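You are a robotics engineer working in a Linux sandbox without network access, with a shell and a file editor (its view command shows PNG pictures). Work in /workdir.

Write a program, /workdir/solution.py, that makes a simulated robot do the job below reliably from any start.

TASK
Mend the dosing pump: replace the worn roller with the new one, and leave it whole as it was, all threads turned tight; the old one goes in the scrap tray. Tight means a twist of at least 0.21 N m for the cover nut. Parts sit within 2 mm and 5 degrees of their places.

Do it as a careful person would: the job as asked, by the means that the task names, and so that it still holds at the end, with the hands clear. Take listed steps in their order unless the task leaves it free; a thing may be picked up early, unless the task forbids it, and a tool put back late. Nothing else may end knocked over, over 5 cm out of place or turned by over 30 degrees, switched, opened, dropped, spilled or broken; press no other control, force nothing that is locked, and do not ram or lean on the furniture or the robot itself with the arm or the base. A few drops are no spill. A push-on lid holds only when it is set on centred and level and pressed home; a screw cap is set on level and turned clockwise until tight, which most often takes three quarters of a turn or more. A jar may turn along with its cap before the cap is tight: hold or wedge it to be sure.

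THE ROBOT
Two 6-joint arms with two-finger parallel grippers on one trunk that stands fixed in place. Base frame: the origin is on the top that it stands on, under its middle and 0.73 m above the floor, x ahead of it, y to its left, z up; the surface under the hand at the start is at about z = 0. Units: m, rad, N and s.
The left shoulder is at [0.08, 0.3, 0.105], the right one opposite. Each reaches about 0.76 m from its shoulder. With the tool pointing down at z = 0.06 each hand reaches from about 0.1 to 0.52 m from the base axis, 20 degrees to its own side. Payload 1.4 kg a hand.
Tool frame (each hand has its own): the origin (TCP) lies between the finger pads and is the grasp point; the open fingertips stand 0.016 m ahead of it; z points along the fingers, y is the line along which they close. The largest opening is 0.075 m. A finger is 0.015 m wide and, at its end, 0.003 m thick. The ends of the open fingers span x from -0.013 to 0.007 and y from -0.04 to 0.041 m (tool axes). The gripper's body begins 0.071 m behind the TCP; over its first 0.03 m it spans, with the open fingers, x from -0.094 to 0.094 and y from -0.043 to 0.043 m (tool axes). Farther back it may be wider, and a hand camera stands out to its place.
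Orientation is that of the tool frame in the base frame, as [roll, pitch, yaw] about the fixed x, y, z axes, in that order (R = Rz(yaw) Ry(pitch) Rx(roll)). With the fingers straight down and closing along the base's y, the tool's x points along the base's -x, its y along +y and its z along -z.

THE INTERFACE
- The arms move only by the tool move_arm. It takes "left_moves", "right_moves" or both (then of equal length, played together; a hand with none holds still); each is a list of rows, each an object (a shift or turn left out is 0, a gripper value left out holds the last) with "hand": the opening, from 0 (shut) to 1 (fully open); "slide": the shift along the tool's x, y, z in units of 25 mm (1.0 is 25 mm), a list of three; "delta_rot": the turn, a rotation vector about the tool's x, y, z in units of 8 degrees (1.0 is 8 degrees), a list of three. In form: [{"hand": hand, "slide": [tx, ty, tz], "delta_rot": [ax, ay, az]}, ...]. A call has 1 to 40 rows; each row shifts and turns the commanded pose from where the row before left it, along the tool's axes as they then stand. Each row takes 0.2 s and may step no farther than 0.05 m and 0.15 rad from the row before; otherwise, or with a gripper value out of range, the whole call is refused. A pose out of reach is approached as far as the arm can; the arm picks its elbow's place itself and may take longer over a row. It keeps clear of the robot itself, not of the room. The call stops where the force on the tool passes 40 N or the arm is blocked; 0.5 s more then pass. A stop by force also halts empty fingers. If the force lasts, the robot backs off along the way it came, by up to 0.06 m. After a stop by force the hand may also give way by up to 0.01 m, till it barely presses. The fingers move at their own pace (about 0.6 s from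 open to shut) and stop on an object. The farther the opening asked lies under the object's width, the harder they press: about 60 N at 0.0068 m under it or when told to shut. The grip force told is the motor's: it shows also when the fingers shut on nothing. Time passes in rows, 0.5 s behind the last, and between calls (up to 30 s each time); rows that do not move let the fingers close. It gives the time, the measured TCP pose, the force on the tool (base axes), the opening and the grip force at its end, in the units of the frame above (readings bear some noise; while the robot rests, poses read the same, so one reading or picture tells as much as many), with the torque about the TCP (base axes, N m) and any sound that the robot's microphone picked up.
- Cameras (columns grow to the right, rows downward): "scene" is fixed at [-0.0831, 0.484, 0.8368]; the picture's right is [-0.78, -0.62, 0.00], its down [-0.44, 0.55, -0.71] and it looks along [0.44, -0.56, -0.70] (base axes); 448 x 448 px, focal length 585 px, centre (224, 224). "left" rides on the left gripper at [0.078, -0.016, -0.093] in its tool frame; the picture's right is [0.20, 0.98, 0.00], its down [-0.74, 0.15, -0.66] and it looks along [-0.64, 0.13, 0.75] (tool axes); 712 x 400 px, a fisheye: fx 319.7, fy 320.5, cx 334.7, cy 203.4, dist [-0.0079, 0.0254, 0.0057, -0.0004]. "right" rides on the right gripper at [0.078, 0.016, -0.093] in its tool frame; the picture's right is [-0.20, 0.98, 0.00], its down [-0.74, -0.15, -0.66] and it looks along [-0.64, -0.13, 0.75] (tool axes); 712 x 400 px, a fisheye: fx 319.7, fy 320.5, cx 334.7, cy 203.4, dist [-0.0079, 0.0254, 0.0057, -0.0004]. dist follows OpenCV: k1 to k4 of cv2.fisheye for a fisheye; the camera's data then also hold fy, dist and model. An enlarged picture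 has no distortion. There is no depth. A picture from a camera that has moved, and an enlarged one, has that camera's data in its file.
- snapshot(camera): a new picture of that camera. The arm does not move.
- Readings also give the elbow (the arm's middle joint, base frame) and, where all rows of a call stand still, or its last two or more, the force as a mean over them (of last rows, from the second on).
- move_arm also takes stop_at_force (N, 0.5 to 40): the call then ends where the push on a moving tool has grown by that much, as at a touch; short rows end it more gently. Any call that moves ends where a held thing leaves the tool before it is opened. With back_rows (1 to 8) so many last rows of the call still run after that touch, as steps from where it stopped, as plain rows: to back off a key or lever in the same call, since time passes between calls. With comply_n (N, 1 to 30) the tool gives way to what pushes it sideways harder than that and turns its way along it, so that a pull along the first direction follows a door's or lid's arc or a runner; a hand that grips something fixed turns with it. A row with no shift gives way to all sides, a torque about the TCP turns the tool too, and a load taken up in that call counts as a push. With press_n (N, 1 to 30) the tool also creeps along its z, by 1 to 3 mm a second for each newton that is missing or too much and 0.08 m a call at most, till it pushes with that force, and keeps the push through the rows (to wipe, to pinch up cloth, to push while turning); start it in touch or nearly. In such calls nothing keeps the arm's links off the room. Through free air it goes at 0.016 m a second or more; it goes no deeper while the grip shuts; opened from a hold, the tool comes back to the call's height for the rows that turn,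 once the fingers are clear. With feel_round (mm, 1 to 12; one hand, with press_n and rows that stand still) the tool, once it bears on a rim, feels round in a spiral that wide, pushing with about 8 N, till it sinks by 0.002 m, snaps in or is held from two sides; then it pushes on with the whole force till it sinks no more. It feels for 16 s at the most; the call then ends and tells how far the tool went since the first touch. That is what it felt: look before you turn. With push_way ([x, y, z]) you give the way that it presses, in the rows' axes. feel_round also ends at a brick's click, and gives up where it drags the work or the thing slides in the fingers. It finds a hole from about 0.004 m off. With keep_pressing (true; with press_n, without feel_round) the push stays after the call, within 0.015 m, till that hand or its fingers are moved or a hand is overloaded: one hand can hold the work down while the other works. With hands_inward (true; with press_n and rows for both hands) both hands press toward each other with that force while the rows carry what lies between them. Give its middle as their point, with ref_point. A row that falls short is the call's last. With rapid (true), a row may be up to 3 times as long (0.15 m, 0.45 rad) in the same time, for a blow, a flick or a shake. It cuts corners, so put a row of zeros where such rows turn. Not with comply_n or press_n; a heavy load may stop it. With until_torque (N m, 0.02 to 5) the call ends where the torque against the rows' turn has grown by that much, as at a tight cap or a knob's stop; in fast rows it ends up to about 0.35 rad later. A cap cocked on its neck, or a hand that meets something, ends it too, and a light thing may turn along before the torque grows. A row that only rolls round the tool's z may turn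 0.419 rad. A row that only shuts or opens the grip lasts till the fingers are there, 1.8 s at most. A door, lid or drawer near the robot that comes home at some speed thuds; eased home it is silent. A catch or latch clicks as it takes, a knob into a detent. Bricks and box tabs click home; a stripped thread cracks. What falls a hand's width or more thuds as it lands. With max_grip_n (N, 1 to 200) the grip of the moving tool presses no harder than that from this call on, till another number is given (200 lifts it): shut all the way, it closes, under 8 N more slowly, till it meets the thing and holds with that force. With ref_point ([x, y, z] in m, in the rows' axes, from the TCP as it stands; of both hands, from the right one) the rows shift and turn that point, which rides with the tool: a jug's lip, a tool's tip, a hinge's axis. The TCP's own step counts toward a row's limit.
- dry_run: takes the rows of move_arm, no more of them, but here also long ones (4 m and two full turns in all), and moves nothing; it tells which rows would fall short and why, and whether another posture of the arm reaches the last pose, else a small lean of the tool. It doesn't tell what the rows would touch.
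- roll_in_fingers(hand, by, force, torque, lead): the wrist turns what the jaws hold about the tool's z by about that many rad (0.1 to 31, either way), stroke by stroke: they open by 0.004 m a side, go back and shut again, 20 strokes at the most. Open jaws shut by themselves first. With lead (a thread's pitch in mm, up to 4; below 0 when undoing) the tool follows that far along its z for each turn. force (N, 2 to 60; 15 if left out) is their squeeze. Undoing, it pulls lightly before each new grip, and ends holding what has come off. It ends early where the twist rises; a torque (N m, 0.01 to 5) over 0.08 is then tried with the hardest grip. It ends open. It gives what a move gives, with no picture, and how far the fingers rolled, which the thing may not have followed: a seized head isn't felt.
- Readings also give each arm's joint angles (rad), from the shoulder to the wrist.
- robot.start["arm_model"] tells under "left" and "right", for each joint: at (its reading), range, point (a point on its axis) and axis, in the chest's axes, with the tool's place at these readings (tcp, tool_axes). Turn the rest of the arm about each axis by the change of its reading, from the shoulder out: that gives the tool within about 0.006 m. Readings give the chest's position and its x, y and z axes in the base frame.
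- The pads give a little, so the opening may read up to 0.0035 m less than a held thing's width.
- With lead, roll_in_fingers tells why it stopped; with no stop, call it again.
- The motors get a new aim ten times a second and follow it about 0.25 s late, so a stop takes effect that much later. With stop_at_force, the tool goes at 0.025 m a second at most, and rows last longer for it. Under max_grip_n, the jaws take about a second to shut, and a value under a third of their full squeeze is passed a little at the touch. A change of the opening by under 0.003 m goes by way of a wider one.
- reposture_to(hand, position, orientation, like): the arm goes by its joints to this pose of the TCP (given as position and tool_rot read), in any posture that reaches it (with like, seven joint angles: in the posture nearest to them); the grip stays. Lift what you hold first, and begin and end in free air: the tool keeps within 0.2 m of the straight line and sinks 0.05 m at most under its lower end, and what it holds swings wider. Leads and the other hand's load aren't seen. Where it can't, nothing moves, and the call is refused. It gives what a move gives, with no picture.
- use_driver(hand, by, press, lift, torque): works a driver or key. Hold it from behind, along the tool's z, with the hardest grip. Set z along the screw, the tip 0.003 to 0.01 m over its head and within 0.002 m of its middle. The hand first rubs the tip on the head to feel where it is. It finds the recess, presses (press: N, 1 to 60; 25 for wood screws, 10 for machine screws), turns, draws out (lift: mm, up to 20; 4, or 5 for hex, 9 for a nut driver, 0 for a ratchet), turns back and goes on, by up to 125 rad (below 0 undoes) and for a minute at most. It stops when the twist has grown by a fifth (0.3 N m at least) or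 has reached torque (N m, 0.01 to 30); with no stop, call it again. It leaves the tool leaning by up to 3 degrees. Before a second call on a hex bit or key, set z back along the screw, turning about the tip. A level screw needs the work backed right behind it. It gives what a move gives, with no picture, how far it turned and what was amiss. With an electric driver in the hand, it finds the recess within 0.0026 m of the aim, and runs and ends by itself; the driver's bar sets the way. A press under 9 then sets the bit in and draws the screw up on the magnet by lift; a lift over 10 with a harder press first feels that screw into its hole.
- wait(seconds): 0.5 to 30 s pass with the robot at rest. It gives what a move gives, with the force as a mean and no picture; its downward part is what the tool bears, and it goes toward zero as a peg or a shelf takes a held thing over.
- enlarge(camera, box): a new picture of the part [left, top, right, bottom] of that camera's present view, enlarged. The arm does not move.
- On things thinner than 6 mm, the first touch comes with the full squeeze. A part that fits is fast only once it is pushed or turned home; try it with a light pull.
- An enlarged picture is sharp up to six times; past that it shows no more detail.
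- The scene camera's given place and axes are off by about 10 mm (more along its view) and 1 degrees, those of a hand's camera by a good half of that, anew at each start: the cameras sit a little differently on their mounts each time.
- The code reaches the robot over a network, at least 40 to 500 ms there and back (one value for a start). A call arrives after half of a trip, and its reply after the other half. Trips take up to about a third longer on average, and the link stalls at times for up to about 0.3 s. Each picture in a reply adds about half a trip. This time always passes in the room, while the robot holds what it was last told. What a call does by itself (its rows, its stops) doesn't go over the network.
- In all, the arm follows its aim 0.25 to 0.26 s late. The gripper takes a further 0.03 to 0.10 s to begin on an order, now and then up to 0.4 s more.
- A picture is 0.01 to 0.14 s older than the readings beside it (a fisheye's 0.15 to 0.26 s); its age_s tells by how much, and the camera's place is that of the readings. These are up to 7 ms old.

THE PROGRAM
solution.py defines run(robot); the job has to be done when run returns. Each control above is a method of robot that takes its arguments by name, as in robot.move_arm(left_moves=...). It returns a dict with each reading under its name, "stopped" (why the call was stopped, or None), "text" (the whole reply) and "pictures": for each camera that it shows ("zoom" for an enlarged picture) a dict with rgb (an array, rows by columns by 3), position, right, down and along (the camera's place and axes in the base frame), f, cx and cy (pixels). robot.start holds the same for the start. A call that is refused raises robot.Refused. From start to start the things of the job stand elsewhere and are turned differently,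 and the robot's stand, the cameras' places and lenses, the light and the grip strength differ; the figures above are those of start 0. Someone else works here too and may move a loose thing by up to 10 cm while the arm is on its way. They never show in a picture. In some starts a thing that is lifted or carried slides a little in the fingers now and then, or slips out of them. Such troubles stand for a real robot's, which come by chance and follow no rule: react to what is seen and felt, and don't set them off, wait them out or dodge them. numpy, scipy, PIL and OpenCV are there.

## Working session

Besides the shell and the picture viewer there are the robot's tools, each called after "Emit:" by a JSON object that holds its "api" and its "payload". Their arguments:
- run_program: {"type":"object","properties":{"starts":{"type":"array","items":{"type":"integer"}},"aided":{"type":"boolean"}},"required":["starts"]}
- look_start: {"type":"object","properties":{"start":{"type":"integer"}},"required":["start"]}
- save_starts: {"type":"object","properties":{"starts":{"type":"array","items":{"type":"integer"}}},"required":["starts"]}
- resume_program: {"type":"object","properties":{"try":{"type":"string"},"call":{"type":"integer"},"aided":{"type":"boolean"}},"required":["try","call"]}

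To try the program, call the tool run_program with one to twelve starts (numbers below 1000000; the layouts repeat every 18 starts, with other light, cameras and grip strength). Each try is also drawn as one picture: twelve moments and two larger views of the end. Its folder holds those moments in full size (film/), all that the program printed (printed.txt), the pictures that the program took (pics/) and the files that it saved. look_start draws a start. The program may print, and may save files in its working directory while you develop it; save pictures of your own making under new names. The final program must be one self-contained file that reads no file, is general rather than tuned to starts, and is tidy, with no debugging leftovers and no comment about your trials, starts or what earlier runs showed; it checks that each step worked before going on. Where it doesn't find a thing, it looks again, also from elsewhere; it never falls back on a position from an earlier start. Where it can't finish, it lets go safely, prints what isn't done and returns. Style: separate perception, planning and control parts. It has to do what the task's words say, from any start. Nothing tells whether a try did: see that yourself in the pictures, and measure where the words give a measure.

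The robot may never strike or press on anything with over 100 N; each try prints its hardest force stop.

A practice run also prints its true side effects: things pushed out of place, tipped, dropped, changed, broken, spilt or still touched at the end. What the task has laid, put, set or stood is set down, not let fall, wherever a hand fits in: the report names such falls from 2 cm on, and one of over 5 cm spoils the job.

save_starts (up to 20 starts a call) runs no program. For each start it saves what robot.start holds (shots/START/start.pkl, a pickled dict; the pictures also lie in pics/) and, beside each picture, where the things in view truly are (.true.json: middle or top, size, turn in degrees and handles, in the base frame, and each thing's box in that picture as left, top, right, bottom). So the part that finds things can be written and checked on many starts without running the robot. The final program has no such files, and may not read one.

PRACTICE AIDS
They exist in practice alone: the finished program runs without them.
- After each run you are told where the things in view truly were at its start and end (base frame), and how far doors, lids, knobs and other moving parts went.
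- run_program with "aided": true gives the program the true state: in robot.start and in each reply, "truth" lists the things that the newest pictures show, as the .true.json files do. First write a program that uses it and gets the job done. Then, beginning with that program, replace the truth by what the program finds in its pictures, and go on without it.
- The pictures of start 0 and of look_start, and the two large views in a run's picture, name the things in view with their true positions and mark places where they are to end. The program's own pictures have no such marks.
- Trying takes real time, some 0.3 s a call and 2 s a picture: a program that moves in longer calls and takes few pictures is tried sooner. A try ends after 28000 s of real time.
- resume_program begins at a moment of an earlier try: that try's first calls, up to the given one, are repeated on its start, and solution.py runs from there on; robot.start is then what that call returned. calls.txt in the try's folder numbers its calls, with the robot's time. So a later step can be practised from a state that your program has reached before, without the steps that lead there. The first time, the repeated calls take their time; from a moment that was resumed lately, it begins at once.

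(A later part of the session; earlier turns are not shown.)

```bash
cd /workdir; ls runs | tail -3; for d in runs/011*; do cut -c1-700 $d/log.txt; done
```

```text
010_start9
011_start1
011_start20
[0.25, -0.35, 0.02] {'stopped': None, 'text': "right hand would fall short: row 1 (row 1: the arm would meet the robot's body; short by 0.006 m and 0.017 rad; no clear posture reaches the last pose from here; it does with the tool turned by [-0.175, 0.192, -0.07] rad about the base axes)", 'right hand would fall short': "row 1 (row 1: the arm would meet the robot's body; short by 0.006 m and 0.017 rad; no clear posture reaches the last pose from here; it does with the tool turned by [-0.175, 0.192, -0.07] rad about the base axes)", 'truth': [{'name': 'roller', 'centre': [0.421, -0.074, 0.012], 'size': [0.016, 0.016, 0.024], 'yaw': -43.0, 'tilt': 0, 'foot_top_z': [0.0, 0.024]}, {'name': 'roll
[0.3, -0.2, 0.1] {'stopped': None, 'text': 'every row is in reach', 'every row is in reach': '', 'truth': [{'name': 'roller', 'centre': [0.421, -0.074, 0.012], 'size': [0.016, 0.016, 0.024], 'yaw': -43.0, 'tilt': 0, 'foot_top_z': [0.0, 0.024]}, {'name': 'roller', 'centre': [0.345, -0.077, 0.061], 'size': [0.016, 0.016, 0.024], 'yaw': -90.0, 'tilt': 0, 'foot_top_z': [0.049, 0.073]}, {'name': 'roller', 'centre': [0.345, -0.043, 0.061], 'size': [0.016, 0.016, 0.024], 'yaw': -90.0, 'tilt': 0, 'foot_top_z': [0.049, 0.073]}, {'name': 'rotor disc', 'centre': [0.335, -0.06, 0.082], 'size': [0.055, 0.056, 0.018], 'yaw': -90.0, 'tilt': 0, 'foot_top_z': [0.073, 0.091]}, {'name': 'pump cover', 'centre':
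[0.1, -0.02, 0.03] {'stopped': None, 'text': "right hand would fall short: row 1 (row 1: the arm would meet the robot's body; short by 0.044 m and 0.035 rad; no clear posture reaches the last pose from here; it does with the tool turned by [-0.489, 0.0, -0.175] rad about the base axes)", 'right hand would fall short': "row 1 (row 1: the arm would meet the robot's body; short by 0.044 m and 0.035 rad; no clear posture reaches the last pose from here; it does with the tool turned by [-0.489, 0.0, -0.175] rad about the base axes)", 'truth': [{'name': 'roller', 'centre': [0.421, -0.074, 0.012], 'size': [0.016, 0.016, 0.024], 'yaw': -43.0, 'tilt': 0, 'foot_top_z': [0.0, 0.024]}, {'name': 'roller'
[0.7, 0, 0.1] {'stopped': None, 'text': 'right hand would fall short: row 1 (row 1: joint 4 at its end (1 is at the shoulder); short by 0.319 m and 0.297 rad; no clear posture reaches the last pose from here)', 'right hand would fall short': 'row 1 (row 1: joint 4 at its end (1 is at the shoulder); short by 0.319 m and 0.297 rad; no clear posture reaches the last pose from here)', 'truth': [{'name': 'roller', 'centre': [0.421, -0.074, 0.012], 'size': [0.016, 0.016, 0.024], 'yaw': -43.0, 'tilt': 0, 'foot_top_z': [0.0, 0.024]}, {'name': 'roller', 'centre': [0.345, -0.077, 0.061], 'size': [0.016, 0.016, 0.024], 'yaw': -90.0, 'tilt': 0, 'foot_top_z': [0.049, 0.073]}, {'name': 'roller', 'centre':
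fingers True
[(-68, array([ 253.1, -248.2,  185. ]), np.float64(84.1)), (-66, array([ 144.4, -118.7,  185. ]), np.float64(-4.1)), (-65, array([ 213.1, -171.4,  185. ]), np.float64(40.0)), (-63, array([ 213.1, -171.4,  185. ]), np.float64(109.1)), (-56, array([178.2, -46.2, 185. ]), np.float64(-4.1))]
pump False None [(array([335., -60., 117.]), -90.0, 0)]
[0.25, -0.35, 0.02] {'stopped': None, 'text': "right hand would fall short: row 1 (row 1: the arm would meet the robot's body; short by 0.006 m and 0.017 rad; no clear posture reaches the last pose from here; it does with the tool turned by [-0.175, 0.192, -0.07] rad about the base axes)", 'right hand would fall short': "row 1 (row 1: the arm would meet the robot's body; short by 0.006 m and 0.017 rad; no clear posture reaches the last pose from here; it does with the tool turned by [-0.175, 0.192, -0.07] rad about the base axes)", 'truth': [{'name': 'roller', 'centre': [0.333, -0.248, 0.012], 'size': [0.016, 0.016, 0.024], 'yaw': 76.0, 'tilt': 0, 'foot_top_z': [0.0, 0.024]}, {'name': 'rolle
[0.3, -0.2, 0.1] {'stopped': None, 'text': 'every row is in reach', 'every row is in reach': '', 'truth': [{'name': 'roller', 'centre': [0.333, -0.248, 0.012], 'size': [0.016, 0.016, 0.024], 'yaw': 76.0, 'tilt': 0, 'foot_top_z': [0.0, 0.024]}, {'name': 'roller', 'centre': [0.295, -0.127, 0.061], 'size': [0.016, 0.016, 0.024], 'yaw': -90.0, 'tilt': 0, 'foot_top_z': [0.049, 0.073]}, {'name': 'roller', 'centre': [0.295, -0.093, 0.061], 'size': [0.016, 0.016, 0.024], 'yaw': -90.0, 'tilt': 0, 'foot_top_z': [0.049, 0.073]}, {'name': 'rotor disc', 'centre': [0.285, -0.11, 0.082], 'size': [0.055, 0.056, 0.018], 'yaw': -90.0, 'tilt': 0, 'foot_top_z': [0.073, 0.091]}, {'name': 'pump cover', 'centre': 
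[0.1, -0.02, 0.03] {'stopped': None, 'text': "right hand would fall short: row 1 (row 1: the arm would meet the robot's body; short by 0.044 m and 0.035 rad; no clear posture reaches the last pose from here; it does with the tool turned by [-0.489, 0.0, -0.175] rad about the base axes)", 'right hand would fall short': "row 1 (row 1: the arm would meet the robot's body; short by 0.044 m and 0.035 rad; no clear posture reaches the last pose from here; it does with the tool turned by [-0.489, 0.0, -0.175] rad about the base axes)", 'truth': [{'name': 'roller', 'centre': [0.333, -0.248, 0.012], 'size': [0.016, 0.016, 0.024], 'yaw': 76.0, 'tilt': 0, 'foot_top_z': [0.0, 0.024]}, {'name': 'roller',
[0.7, 0, 0.1] {'stopped': None, 'text': 'right hand would fall short: row 1 (row 1: joint 4 at its end (1 is at the shoulder); short by 0.306 m and 0.262 rad; no clear posture reaches the last pose from here)', 'right hand would fall short': 'row 1 (row 1: joint 4 at its end (1 is at the shoulder); short by 0.306 m and 0.262 rad; no clear posture reaches the last pose from here)', 'truth': [{'name': 'roller', 'centre': [0.333, -0.248, 0.012], 'size': [0.016, 0.016, 0.024], 'yaw': 76.0, 'tilt': 0, 'foot_top_z': [0.0, 0.024]}, {'name': 'roller', 'centre': [0.295, -0.127, 0.061], 'size': [0.016, 0.016, 0.024], 'yaw': -90.0, 'tilt': 0, 'foot_top_z': [0.049, 0.073]}, {'name': 'roller', 'centre': 
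fingers True
[(-66, array([ 253.2, -248.2,  185. ]), np.float64(84.1)), (-65, array([ 144.5, -118.7,  185. ]), np.float64(-4.1)), (-63, array([ 213.2, -171.4,  185. ]), np.float64(40.0)), (-60, array([ 213.2, -171.4,  185. ]), np.float64(109.1)), (-55, array([178.3, -46.2, 185. ]), np.float64(-4.1))]
pump True [[ 0.9981 -0.0621  0.      0.2754]
 [ 0.0621  0.9981  0.     -0.1048]
 [ 0.      0.      1.     -0.    ]
 [ 0.      0.      0.      1.    ]] [(array([ 285., -110.,  117.]), -90.0, 0)]
True
new roller True [250.7 214.1   2.2]
scrap tray True [273.9  80.9  -0.1]
True
new roller False [255.7 216.4   2.1]
scrap tray False [278.2  83.1  -0.3]
True
new roller True [312.1  54.2  -0.2]
scrap tray True [291.1  77.5  -0.4]
True
new roller True [301.4 204.1   0.3]
scrap tray True [282.6  82.7  -0.4]
[-15.1  -8.3   0.4] [-0.  -0.   2.3] [(array([ 333., -248.,   12.]), 76.0, 0), (array([ 295., -127.,   61.]), -90.0, 0), (array([295., -93.,  61.]), -90.0, 0)] [(array([286.,  81.,  14.]), -124.0, 0)]
```

```bash
cd /workdir; ls; ls dev src runs; wc -l src/*
```

```text
dev
pics
runs
shots
solution.py
start0
dev:
004_start4.png
004_start9.png
a.png
ba1.pkl
ba1.py
ba2.pkl
ba2.py
ba3.py
build.py
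devtools.py
edge0.py
exp1.py
exp2.py
exp3.py
exp4.py
fing.py
fing2.py
fing3.py
fr.py
kerr.py
kerr2.py
kin.py
lib.py
lib0.py
mont.py
old
ov.py
ov0.png
ov1.png
rec.py
src

runs:
002_start9
003_start9
004_start4
004_start9
005_start9
006_start9
007_start9
008_start9
009_start9
010_start9
011_start1
011_start20
wc: 'src/*': No such file or directory
```

```bash
cd /workdir; cat src/00* src/10_geom.py src/20_chain.py src/30_shapes.py
```

```text
cat: 'src/00*': No such file or directory
cat: src/10_geom.py: No such file or directory
cat: src/20_chain.py: No such file or directory
cat: src/30_shapes.py: No such file or directory
```

```bash
cd /workdir; cat src/35_models.py src/40_vision.py
```

```text
cat: src/35_models.py: No such file or directory
cat: src/40_vision.py: No such file or directory
```

```bash
cd /workdir/dev; wc -l src/*; cat src/00* src/10_geom.py src/20_chain.py src/30_shapes.py
```

```text
   78 src/10_geom.py
   45 src/20_chain.py
  152 src/30_shapes.py
  147 src/35_models.py
  182 src/40_vision.py
  108 src/45_calib.py
  171 src/50_detect.py
  196 src/60_plan.py
  131 src/70_arm.py
 1210 total
from dataclasses import dataclass, replace
from itertools import product

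import cv2
import numpy as np
from scipy import ndimage
from scipy.spatial import ConvexHull
from scipy.spatial.transform import Rotation

# ======================================================================================
# Geometry
# ======================================================================================

X, Y, Z = np.eye(3)


def unit(v):
    v = np.asarray(v, float)
    return v / np.maximum(np.linalg.norm(v, axis=-1, keepdims=True), 1e-12)


def rot(vector):
    return Rotation.from_rotvec(vector).as_matrix()


def rotvec(matrix):
    return Rotation.from_matrix(matrix[:3, :3]).as_rotvec()


def frame(position=(0, 0, 0), axes=None):
    pose = np.eye(4)
    pose[:3, 3] = position
    if axes is not None:
        pose[:3, :3] = axes
    return pose


def inv(pose):
    return frame(-pose[:3, :3].T @ pose[:3, 3], pose[:3, :3].T)


def apply(pose, points):
    return np.asarray(points) @ pose[:3, :3].T + pose[:3, 3]


def nudged(pose, step):
    """The pose shifted and turned about its own origin, along the axes of its parent frame."""
    return frame(pose[:3, 3] + step[:3], rot(step[3:]) @ pose[:3, :3])


def difference(pose, other):
    """The step that nudges `other` into `pose`."""
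    return np.r_[pose[:3, 3] - other[:3, 3], rotvec(pose[:3, :3] @ other[:3, :3].T)]


def wrap(angle, period=2 * np.pi):
    return (angle + period / 2) % period - period / 2


def raised(pose, height):
    return frame(pose[:3, 3] + height * Z, pose[:3, :3])


def level(position, yaw=0.0):
    return frame(position, rot(Z * yaw))


def yaw_of(pose):
    """The turn about the vertical, read from the y axis, so that it also gives a pitched hand's heading."""
    return np.arctan2(-pose[0, 1], pose[1, 1])


def tilt_of(pose):
    return np.arccos(np.clip(pose[2, 2], -1, 1))


def apart(pose, other):
    return np.linalg.norm(pose[:2, 3] - other[:2, 3])


class Chain:
    """Kinematics of one arm, from the model that the robot gives at the start."""

    USED = [0, 1, 3, 4, 5, 6]

    def __init__(self, start, side):
        model = start["arm_model"][side]
        chest = frame(start["chest position"], np.array(start["chest axes"]).T)
        self.home = np.array(model["at"])[self.USED]
        self.low, self.high = np.array(model["range"])[self.USED].T
        self.points = apply(chest, np.array(model["point"])[self.USED])
        self.axes = unit(np.array(model["axis"])[self.USED] @ chest[:3, :3].T)
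        self.tip = chest @ frame(model["tcp"], Rotation.from_matrix(np.array(model["tool_axes"]).T).as_matrix())

    def links(self, q):
        """A point on each joint's axis, the axes, and the tool's pose."""
        turns = rot(self.axes * (q - self.home)[:, None])
        pose, points, axes = np.eye(4), [], []
        for turn, point, axis in zip(turns, self.points, self.axes):
            points.append(apply(pose, point))
            axes.append(pose[:3, :3] @ axis)
            pose = pose @ frame(point - turn @ point, turn)
        return np.array(points), np.array(axes), pose @ self.tip

    def tool(self, q):
        return self.links(q)[2]

    def jacobian(self, q):
        points, axes, tool = self.links(q)
        return np.vstack([np.cross(axes, tool[:3, 3] - points).T, axes.T]), tool

    def solve(self, pose, seed, margin=0.0):
        """Joint angles near `seed` that give the pose, or None."""
        q = np.array(seed, float)
        for _ in range(30):
            jacobian, tool = self.jacobian(q)
            error = difference(pose, tool)
            if np.abs(error).max() < 1e-5:
                inside = (q > self.low + margin).all() and (q < self.high - margin).all()
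                return q if inside else None
            step = np.linalg.solve(jacobian.T @ jacobian + 1e-6 * np.eye(6), jacobian.T @ error)
            q = np.clip(q + step * min(1.0, 0.5 / np.abs(step).max()), self.low - 0.2, self.high + 0.2)
        return None


class Drum:
    """An upright cylinder or tube. A clear one shows its outline but hides nothing."""

    def __init__(self, radius, bottom, top, bore=0.0, at=(0.0, 0.0), clear=False, drawn=True):
        self.radius, self.bottom, self.top, self.bore = radius, bottom, top, bore
        self.at, self.clear, self.drawn = np.array(at, float), clear, drawn

    def rim(self, radius, height):
        angles = np.linspace(0, 2 * np.pi, int(np.clip(radius * 2400, 14, 64)), endpoint=False)
        outward = np.c_[np.cos(angles), np.sin(angles), 0 * angles]
        return outward * radius + np.r_[self.at, height], np.cross(Z, outward)

    def edges(self, eye):
        if not self.drawn:
            return []
        found = [self.rim(self.radius, self.top), self.rim(self.radius, self.bottom)]
        if self.bore:
            found.append(self.rim(self.bore, self.top if eye[2] > self.bottom else self.bottom))
        away = eye[:2] - self.at
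        if np.hypot(*away) > 1.2 * self.radius:
            for side in (1, -1):
                angle = np.arctan2(away[1], away[0]) + side * np.arccos(self.radius / np.hypot(*away))
                foot = self.at + self.radius * np.array([np.cos(angle), np.sin(angle)])
                found.append(segment(np.r_[foot, self.bottom], np.r_[foot, self.top], 0.002))
        return found

    def hides(self, points, eye, slack=0.0003):
        if self.clear:
            return np.zeros(len(points), bool)
        ray, flat = eye - points, points[:, :2] - self.at
        square, half = (ray[:, :2] ** 2).sum(1) + 1e-12, (flat * ray[:, :2]).sum(1)

        def chord(radius):
            root = np.sqrt(np.maximum(half ** 2 - square * ((flat ** 2).sum(1) - radius ** 2), 0))
            return (-half - root) / square, (-half + root) / square

        rise = np.where(np.abs(ray[:, 2]) < 1e-9, 1e-9, ray[:, 2])
        levels = (np.array([[self.bottom + slack], [self.top - slack]]) - points[:, 2]) / rise
        enter, leave = chord(self.radius - slack)
        enter = np.maximum(np.maximum(enter, levels.min(0)), 0)
        leave = np.minimum(np.minimum(leave, levels.max(0)), 1)
        hit = leave > enter
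        if self.bore:
            first, last = chord(self.bore + slack)
            hit &= (first > enter) | (last < leave)
        return hit

    def distance(self, points):
        radial = np.hypot(*(points[:, :2] - self.at).T)
        sideways = np.maximum(radial - self.radius, self.bore - radial) if self.bore else radial - self.radius
        return outside(np.c_[sideways, np.maximum(self.bottom - points[:, 2], points[:, 2] - self.top)])


class Ring(Drum):
    """A level circle that shows on a face."""

    def __init__(self, radius, height, at=(0.0, 0.0)):
        super().__init__(radius, height, height, at=at, clear=True)

    def edges(self, eye):
        return [self.rim(self.radius, self.top)]


class Block:
    """A box along the axes, with rounded edges. Of a sharp one only the top's edges are drawn."""

    def __init__(self, low, high, rounding=0.0, drawn=True):
        self.low, self.high, self.rounding, self.drawn = np.array(low, float), np.array(high, float), rounding, drawn

    def edges(self, eye):
        if not self.drawn:
            return []
        ends, found = np.array([self.low + self.rounding, self.high - self.rounding]), []
        for along in range(3):
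            across = [(along + 1) % 3, (along + 2) % 3]
            for corner in ((0, 0), (0, 1), (1, 0), (1, 1)):
                line, signs = ends.copy(), 2 * np.array(corner) - 1
                line[:, across] = ends[corner, across]
                if self.rounding:
                    away = (eye[across] - line[0, across]) * signs
                    spread = np.arccos(min(1.0, self.rounding / np.hypot(*away)))
                    angle = min(wrap(np.arctan2(away[1], away[0]) + np.array([spread, -spread]) - np.pi / 4), key=abs)
                    if abs(angle) > np.pi / 4:
                        continue
                    line[:, across] += self.rounding * signs * [np.cos(angle + np.pi / 4), np.sin(angle + np.pi / 4)]
                elif line[:, 2].min() < self.high[2]:
                    continue
                found.append(segment(*line, 0.005))
        return found

    def hides(self, points, eye):
        slack = 0.0003 + 0.3 * self.rounding
        ray = np.where(np.abs(eye - points) < 1e-9, 1e-9, eye - points)
        one, other = (self.low + slack - points) / ray, (self.high - slack - points) / ray
        return np.minimum(np.maximum(one, other).min(1), 1) > np.maximum(np.minimum(one, other).max(1), 0)

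    def distance(self, points):
        return outside(np.maximum(self.low - points, points - self.high) + self.rounding) - self.rounding


class Hull:
    """A convex body that hides what is behind it, with a margin, and some lines that show on it."""

    def __init__(self, corners, lines=(), margin=0.0012):
        self.planes, self.lines, self.margin = ConvexHull(corners).equations, lines, margin

    def edges(self, eye):
        return [segment(a, b, 0.001) for a, b in self.lines]

    def hides(self, points, eye):
        height = points @ self.planes[:, :3].T + self.planes[:, 3] - self.margin
        rate = (eye - points) @ self.planes[:, :3].T
        cut = -height / np.where(np.abs(rate) < 1e-12, 1e-12, rate)
        enter, leave = np.where(rate < 0, cut, 0).max(1), np.where(rate >= 0, cut, 1).min(1)
        return np.minimum(leave, 1) > np.maximum(enter, 0)


def segment(a, b, spacing):
    """Sample points and tangents along a straight edge."""
    a, b = np.asarray(a, float), np.asarray(b, float)
    count = max(2, int(np.linalg.norm(b - a) / spacing))
    return np.linspace(a, b, count + 2)[1:-1], np.tile(unit(b - a), (count, 1))


def outside(excess):
    """Signed distance from a box-like region, given the excess over its bounds along each axis."""
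    return np.linalg.norm(np.maximum(excess, 0), axis=1) + np.minimum(excess.max(1), 0)


class Body:
    """Solids, or further bodies, that share a pose."""

    def __init__(self, solids, pose=None):
        self.solids, self.pose = list(solids), np.eye(4) if pose is None else pose

    def moved(self, pose):
        return Body(self.solids, pose)

    def edges(self, eye):
        eye = apply(inv(self.pose), eye)
        return [(apply(self.pose, points), tangents @ self.pose[:3, :3].T)
                for solid in self.solids for points, tangents in solid.edges(eye)]

    def hides(self, points, eye):
        points, eye = apply(inv(self.pose), points), apply(inv(self.pose), eye)
        return np.any([solid.hides(points, eye) for solid in self.solids], axis=0)

    def distance(self, points):
        local = apply(inv(self.pose), points)
        return np.min([solid.distance(local) for solid in self.solids], axis=0)cat: 'src/00*': No such file or directory
```

```bash
cd /workdir/dev; cat src/35_models.py src/40_vision.py
```

```text
# ======================================================================================
# Models of the things (m). A thing's origin is the middle of its underside.
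# ======================================================================================

HOUSING_TOP, PIN_TOP, SHAFT_TOP, THREAD_LEAD = 0.045, 0.081, 0.121, 0.001
HOUSING = [Block((-0.07, -0.065, 0.003), (0.07, 0.065, HOUSING_TOP), 0.005),
           Block((-0.06, -0.078, 0), (0.06, 0.078, 0.003))]
HEAD = [Drum(0.0398, HOUSING_TOP, 0.057, bore=0.035), Drum(0.0345, HOUSING_TOP, 0.055, bore=0.029, drawn=False),
        Drum(0.004, 0.049, 0.1042), Drum(0.0028, 0.105, 0.1204), Ring(0.002, SHAFT_TOP)]
PIN_PLACES = [0.02 * np.array([np.cos(angle), np.sin(angle)]) for angle in np.radians([0, 120, 240])]
PINS = [solid for at in PIN_PLACES for solid in (Drum(0.003, 0.049, 0.0801, at=at), Ring(0.002, PIN_TOP, at))]

RED, BLUE, BROWN, WHITE, DARK = (1, -0.5, -0.5), (-1, 0, 1), (0, 1, -1), (0, 0.5, 0.5), (-0.34, -0.33, -0.33)


@dataclass
class Kind:
    """What is known of one kind of thing."""

    name: str
    solids: list
    patch: tuple            # height and radius of the coloured patch that it is found by
    tint: tuple             # the patch's colour
    contrast: float         # how far the patch stands out in that colour, at the least
    period: float = 0.0     # the turn after which it looks the same; 0 for a round thing
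    width: float = 0.0      # between the fingers
    grip: float = 0.0       # height of the fingertips over its underside
    pitches: tuple = ()     # of the hand that grips it (degrees), the best first
    seat: float = 0.0       # height of its underside in the pump
    post: float = 0.0       # top of the post that it sits on
    ledges: tuple = ()      # heights of its underside at which it can catch on the way down the post

    @property
    def height(self):
        return max(solid.top for solid in self.solids)

    @property
    def radius(self):
        return max(solid.radius for solid in self.solids)


NUT = Kind("cover nut", [Drum(0.0137, 0, 0.016, bore=0.0032)], (0.016, 0.014), RED, 0.5,
           width=0.028, grip=0.003, pitches=(0, 10, 20), seat=0.109, post=SHAFT_TOP, ledges=(SHAFT_TOP,))
COVER = Kind("cover", [Drum(0.0442, 0, 0.051, clear=True), Drum(0.0138, 0.052, 0.064, bore=0.0046)],
             (0.062, 0.014), DARK, 0.25, width=0.028, grip=0.054, pitches=(20, 25, 30),
             seat=HOUSING_TOP, post=SHAFT_TOP, ledges=(0.072, 0.057))
DISC = Kind("rotor disc", [Drum(0.0279, 0, 0.006), Drum(0.01, 0.006, 0.0178, bore=0.0048),
                           *(Ring(0.0035, 0.006, at) for at in PIN_PLACES)],
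            (0.006, 0.028), BLUE, 0.45, period=2 * np.pi / 3, width=0.02, grip=0.008, pitches=(15, 20, 25, 30),
            seat=0.073, post=SHAFT_TOP, ledges=(SHAFT_TOP, 0.105, PIN_TOP))
ROLLER = Kind("new roller", [Drum(0.008, 0, 0.024, bore=0.0038)], (0.024, 0.008), WHITE, 0.12,
              width=0.016, grip=0.011, pitches=(10, 0, 20, 30), seat=0.049, post=PIN_TOP, ledges=(PIN_TOP,))
WORN_ROLLER = replace(ROLLER, name="worn roller", tint=BROWN, contrast=0.25, pitches=(20, 10, 30))

TRAY_HALF, TRAY_FLOOR, TRAY_RIM = np.array([0.0425, 0.055]), 0.004, 0.028
TRAY = Kind("scrap tray",
            [Block((*-TRAY_HALF, -0.001), (*TRAY_HALF, 0)),
             *(Block((*low, 0), (*high, TRAY_RIM))
               for wall in ((0.003, 0.11), (0.085, 0.003))
               for low, high in ((-TRAY_HALF, -TRAY_HALF + wall), (TRAY_HALF - wall, TRAY_HALF)))],
            (0.016, 0.055), RED, 0.5, period=np.pi)

PAD = np.array([0.001, 0, 0.009])
FINGER_NEAR, FINGER_TIP, FINGER_FAR = 0.00665, 0.0157, -0.0037
FINGER_SECTIONS = np.array([(FINGER_TIP, FINGER_FAR, 0.0028), (-0.0122, -0.028, 0.0076),
                            (-0.05, -0.055, 0.024), (-0.071, -0.07, 0.026)])
PALM = [Block((-0.094, -0.085, -0.13), (0.014, 0.085, -0.058), drawn=False),
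        Block((0.014, -0.043, -0.13), (0.105, 0.043, -0.071), drawn=False)]


def finger_section(z, gap):
    """The corners of a cut through the finger on the tool's +y side."""
    far, thickness = (np.interp(-z, -FINGER_SECTIONS[:, 0], FINGER_SECTIONS[:, k]) for k in (1, 2))
    return np.array([(x, gap / 2 + y, z) for x in (FINGER_NEAR, far) for y in (0, thickness)])


def finger_solids(gap):
    """The hand in the tool's frame, with the edges that its camera sees of the open fingers."""
    solids = PALM[:1]
    back = np.array([(6.65, 3.0, 13.5), (6.65, 7.6, -12.2), (6.65, 13.8, -27)]) / 1000 + Y * gap / 2
    face = np.array([(6.65, 0, 14.9), (-3.7, 0, 14.9), (-4.7, 0, 14.5), (-11.3, 0, 7.5), (-20.25, 0, -3.3)]) / 1000
    face = face + Y * gap / 2
    for mirror in ([1, 1, 1], [1, -1, 1]):
        cuts = [finger_section(z, gap) * mirror for z in FINGER_SECTIONS[:, 0]]
        lines = [line * mirror for line in (back[:2], back[1:], face[:2], face[2:4], face[3:])]
        solids += [Hull(np.vstack(cuts[:2]), lines), Hull(np.vstack(cuts[1:]))]
    return solids


def hand_points(gap):
    """Points on the hand's surface, in the tool's frame."""
    finger = []
    for z in FINGER_TIP - np.array([0, 4, 8, 13, 19, 28, 38, 50, 65]) / 1000:
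        corners = finger_section(z, gap)
        finger += [np.linspace(corners[k], corners[k + 2], 5) for k in (0, 1)]
    palm = [np.stack(np.meshgrid(*np.linspace(block.low[:2], block.high[:2], 8).T, [block.low[2], block.high[2]]), -1)
            for block in PALM]
    return np.vstack([*finger, np.vstack(finger) * [1, -1, 1], *(points.reshape(-1, 3) for points in palm)])


class Thing:
    """One loose thing. Its pose is None while it is not known."""

    def __init__(self, kind):
        self.kind, self.pose, self.seat, self.seated, self.last_place = kind, None, None, False, None

    @property
    def body(self):
        return Body(self.kind.solids, self.pose)

    def forget(self):
        self.last_place, self.pose, self.seated = self.pose[:3, 3], None, False


class Bench:
    """What is believed to be where."""

    def __init__(self):
        self.nut, self.cover, self.disc, self.worn, self.roller, self.tray = self.things = [
            Thing(kind) for kind in (NUT, COVER, DISC, WORN_ROLLER, ROLLER, TRAY)]
        self.pump, self.rotor, self.sound_rollers = None, None, []
        self.load, self.hold = None, None

    def seat(self, thing, at=(0.0, 0.0), yaw=0.0):
        """Notes a thing as sitting in the pump."""
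        thing.pose = thing.seat = self.pump @ level((*at, thing.kind.seat), yaw)
        thing.seated = True

    def pump_body(self, without=None):
        solids = HOUSING + HEAD + self.sound_rollers
        solids += [] if self.rotor is None else [Body(PINS, level((0, 0, 0), self.rotor))]
        solids += [Body(thing.kind.solids if self.rotor is not None else round_solids(thing.kind),
                        inv(self.pump) @ thing.pose) for thing in self.things if thing.seated and thing is not without]
        return Body(solids, self.pump)

    def loose_bodies(self, without=None):
        return [thing.body for thing in self.things if thing.pose is not None and not thing.seated and thing is not without]

    def bodies(self, without=None):
        return ([] if self.pump is None else [self.pump_body(without)]) + self.loose_bodies(without)


def round_solids(kind):
    """The solids that look the same however the thing is turned."""
    return [solid for solid in kind.solids if not solid.at.any()]


# ======================================================================================
# Perception
# ======================================================================================


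class Camera:
    """A pinhole camera at some pose, and the bodies that ride with it, in its frame."""

    def __init__(self, pose, focal, centre, size, riders):
        self.pose, self.focal, self.centre, self.size, self.riders = pose, focal, centre, size, riders

    @property
    def eye(self):
        return self.pose[:3, 3]

    def depth(self, points):
        return (np.asarray(points) - self.eye) @ self.pose[:3, 2]

    def project(self, points):
        local = apply(inv(self.pose), points)
        return self.centre + self.focal * local[..., :2] / np.maximum(local[..., 2:], 1e-3)

    def shows(self, points, bodies=()):
        pixels = self.project(points)
        seen = (self.depth(points) > 0.02) & (pixels > 3).all(1) & (pixels < self.size - 4).all(1)
        for body in [*(Body([rider], self.pose) for rider in self.riders), *bodies]:
            seen[seen] &= ~body.hides(points[seen], self.eye)
        return seen


class View(Camera):
    """An undistorted picture, taken by the hand's camera at these joint angles."""

    BINS = 8

    def __init__(self, picture, pose, joints, riders):
        self.rgb = np.asarray(picture["rgb"])[..., :3]
        super().__init__(pose, float(picture["f"]), np.array([picture["cx"], picture["cy"]]) - 0.5,
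                         np.array(self.rgb.shape[1::-1]), riders)
        self.joints, self._gaps = joints, None
        self.smooth = cv2.GaussianBlur(self.rgb.astype(np.float32), (0, 0), 1.0)

    def sample(self, pixels):
        pixels = np.asarray(pixels, np.float32)
        grid = pixels.reshape(len(pixels), -1, 2)
        colours = cv2.remap(self.smooth, grid[..., 0], grid[..., 1], cv2.INTER_LINEAR, borderMode=cv2.BORDER_REPLICATE)
        return colours.reshape(pixels.shape[:-1] + (3,))

    def tone(self, points, tint):
        """The colour at the points, as a weighted sum of the logarithms of red, green and blue."""
        return np.log(self.sample(self.project(points)) + 6) @ np.array(tint, np.float32)

    def flow(self, points, pivot):
        """How the points' pixels move as their body is nudged about `pivot` (points by 2 by 6)."""
        local = apply(inv(self.pose), points)
        by_shift = (self.pose[:3, :2].T - (local[:, :2] / local[:, 2:])[:, :, None] * self.pose[:3, 2])
        by_shift = by_shift * self.focal / local[:, 2, None, None]
        return np.concatenate([by_shift, np.cross((points - pivot)[:, None], by_shift)], axis=2)

    def edge_gaps(self):
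        """For each direction, every pixel's distance to the nearest edge with that normal."""
        if self._gaps is None:
            dx, dy = (cv2.Sobel(self.smooth, cv2.CV_32F, *order, scale=4) for order in ((1, 0), (0, 1)))
            strongest = (dx ** 2 + dy ** 2).argmax(2)[..., None]
            dx, dy = (np.take_along_axis(d, strongest, 2)[..., 0] for d in (dx, dy))
            edges = cv2.Canny(dx.astype(np.int16), dy.astype(np.int16), 60, 110, L2gradient=True) > 0
            normal = np.arctan2(dy, dx)
            self._gaps = np.array([
                cv2.distanceTransform(
                    (~(edges & (np.abs(wrap(normal - k * np.pi / self.BINS, np.pi)) < 0.33))).astype(np.uint8),
                    cv2.DIST_L2, 3)
                for k in range(self.BINS)])
        return self._gaps

    def edge_offsets(self, pixels, normals, reach):
        """Along each normal, the offset of the likeliest edge within reach, and its contrast."""
        steps = np.arange(-reach - 1, reach + 1.01, 0.5)
        line, along = pixels[:, None] + normals[:, None] * steps[:, None], normals[:, None, ::-1] * [1, -1]
        profile = sum(self.sample(line + k * along) for k in (-2, 0, 2)) / 3
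        slope = np.linalg.norm(profile[:, 2:] - profile[:, :-2], axis=2)
        before, here, after = slope[:, :-2], slope[:, 1:-1], slope[:, 2:]
        merit = np.sqrt(np.minimum(here, 30)) * np.exp(-(steps[2:-2] / reach) ** 2) * ((here > before) & (here >= after))
        best = np.arange(len(pixels)), merit.argmax(1)
        fraction = (before - after)[best] / np.minimum((before - 2 * here + after)[best], -1e-6)
        return steps[2:-2][best[1]] + 0.25 * np.clip(fraction, -1, 1), here[best] * (merit[best] > 0)


class Fit:
    """A body's pose as a picture shows it; `information` is what the picture alone tells about it."""

    def __init__(self, pose, information, score, count):
        self.pose, self.information, self.score, self.count = pose, information, score, count


def outline(view, body, others, solid=True):
    """The body's edge points that the view shows, with their pixels and image normals."""
    points, tangents = (np.vstack(column) for column in zip(*body.edges(view.eye)))
    seen = view.shows(points, [*others, body] if solid else others)
    points, tangents = points[seen], tangents[seen]
    pixels = view.project(points)
    return points, pixels, unit(view.project(points + 1e-4 * tangents) - pixels)[:, ::-1] * [1, -1]


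def coarse_steps(view, points, pixels, normals, flow, spread, count):
    """Searches the whole spread of a pose for the nudges that lay the outline on edges."""
    rng = np.random.default_rng(0)
    pick = rng.permutation(len(points))[:160]
    pixels, flow, gaps = pixels[pick], flow[pick], view.edge_gaps()
    bins = np.round(np.arctan2(normals[pick, 1], normals[pick, 0]) / np.pi * view.BINS).astype(int) % view.BINS
    root = np.linalg.cholesky(spread + 1e-14 * np.eye(6))
    motion = (flow @ root).reshape(-1, 6)
    strengths, ways = np.linalg.eigh(motion.T @ motion / len(pixels))
    strengths = np.sqrt(np.maximum(strengths, 1e-9))
    blur, draws = max(2.0, strengths.max() / 4), rng.normal(size=(2500, 6)) * 1.2
    draws[0] = 0
    while True:
        at = np.round(pixels + (draws @ motion.T).reshape(len(draws), -1, 2)).astype(int)
        at = np.clip(at, 0, view.size - 1)
        gap = gaps[bins, at[..., 1], at[..., 0]]
        merit = (1 / (1 + (gap / blur) ** 2) + 1 / (1 + (gap / 2) ** 2)).mean(1) - 0.004 * (draws ** 2).sum(1)
        draws = draws[np.argsort(-merit)[:60]]
        if blur < 1.2:
            break
        blur *= 0.7
        jitter = (rng.normal(size=(1500, 6)) * np.minimum(0.6, blur * 1.2 / strengths)) @ ways.T
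        draws = np.vstack([draws, np.repeat(draws, 25, 0) + jitter])
    chosen = []
    for draw in draws:
        if all(np.linalg.norm(motion @ (draw - other)) > 2.5 * np.sqrt(len(pixels)) for other in chosen):
            chosen.append(draw)
    return [root @ draw for draw in chosen[:count]]


def refine(view, body, prior, spread, others, solid):
    """Pulls the outline onto the nearest edges, against the prior."""
    stiffness = np.linalg.inv(spread + 1e-14 * np.eye(6))
    for reach in (6, 5, 4, 3, 3, 2.5):
        points, pixels, normals = outline(view, body, others, solid)
        if len(points) < 12:
            return None
        offsets, contrast = view.edge_offsets(pixels, normals, reach)
        rows = np.einsum("ni,nij->nj", normals, view.flow(points, body.pose[:3, 3]))
        blur = 0.5 + 0.00008 * view.focal / view.depth(points)
        trust = np.minimum(contrast / 8, 1) ** 2 / blur ** 2 / max(1.0, len(points) / 40)
        step, drift = np.zeros(6), difference(body.pose, prior)
        for _ in range(4):
            weights = trust / (1 + ((offsets - rows @ step) / (blur * reach / 2.5)) ** 2)
            information = rows.T @ (rows * weights[:, None])
            step = np.linalg.solve(information + stiffness, rows.T @ (weights * offsets) - stiffness @ drift)
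        body = body.moved(nudged(body.pose, step))
    matched = (np.abs(offsets - rows @ step) < 1.5 * blur) & (contrast > 2.5)
    return Fit(body.pose, information, matched.mean(), int(matched.sum()))


def align(view, body, spread, others=(), solid=True):
    """Fits a body to the picture, starting from its pose, whose error has the covariance `spread`."""
    points, pixels, normals = outline(view, body, others, solid)
    if len(points) < 12:
        return None
    steps = [np.zeros(6), *coarse_steps(view, points, pixels, normals, view.flow(points, body.pose[:3, 3]), spread, 3)]
    fits = [refine(view, body.moved(nudged(body.pose, step)), body.pose, spread, others, solid) for step in steps]

    def merit(fit):
        drift = difference(fit.pose, body.pose)
        return fit.score - 0.003 * drift @ np.linalg.solve(spread + 1e-14 * np.eye(6), drift)

    return max(filter(None, fits), key=merit, default=None)


def spread_of(shift, turn, axes=np.eye(3)):
    """A pose's covariance from its standard deviations along (m) and about (degrees) the given axes."""
    both = np.kron(np.eye(2), axes)
    return both @ np.diag(np.r_[np.ones(3) * shift, np.radians(np.ones(3) * turn)] ** 2) @ both.T


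def carry_over(origin, point):
    """Turns a nudge about `origin` into the same motion as a nudge about `point`."""
    matrix = np.eye(6)
    matrix[:3, 3:] = np.cross(np.eye(3), point - origin).T
    return matrix
```

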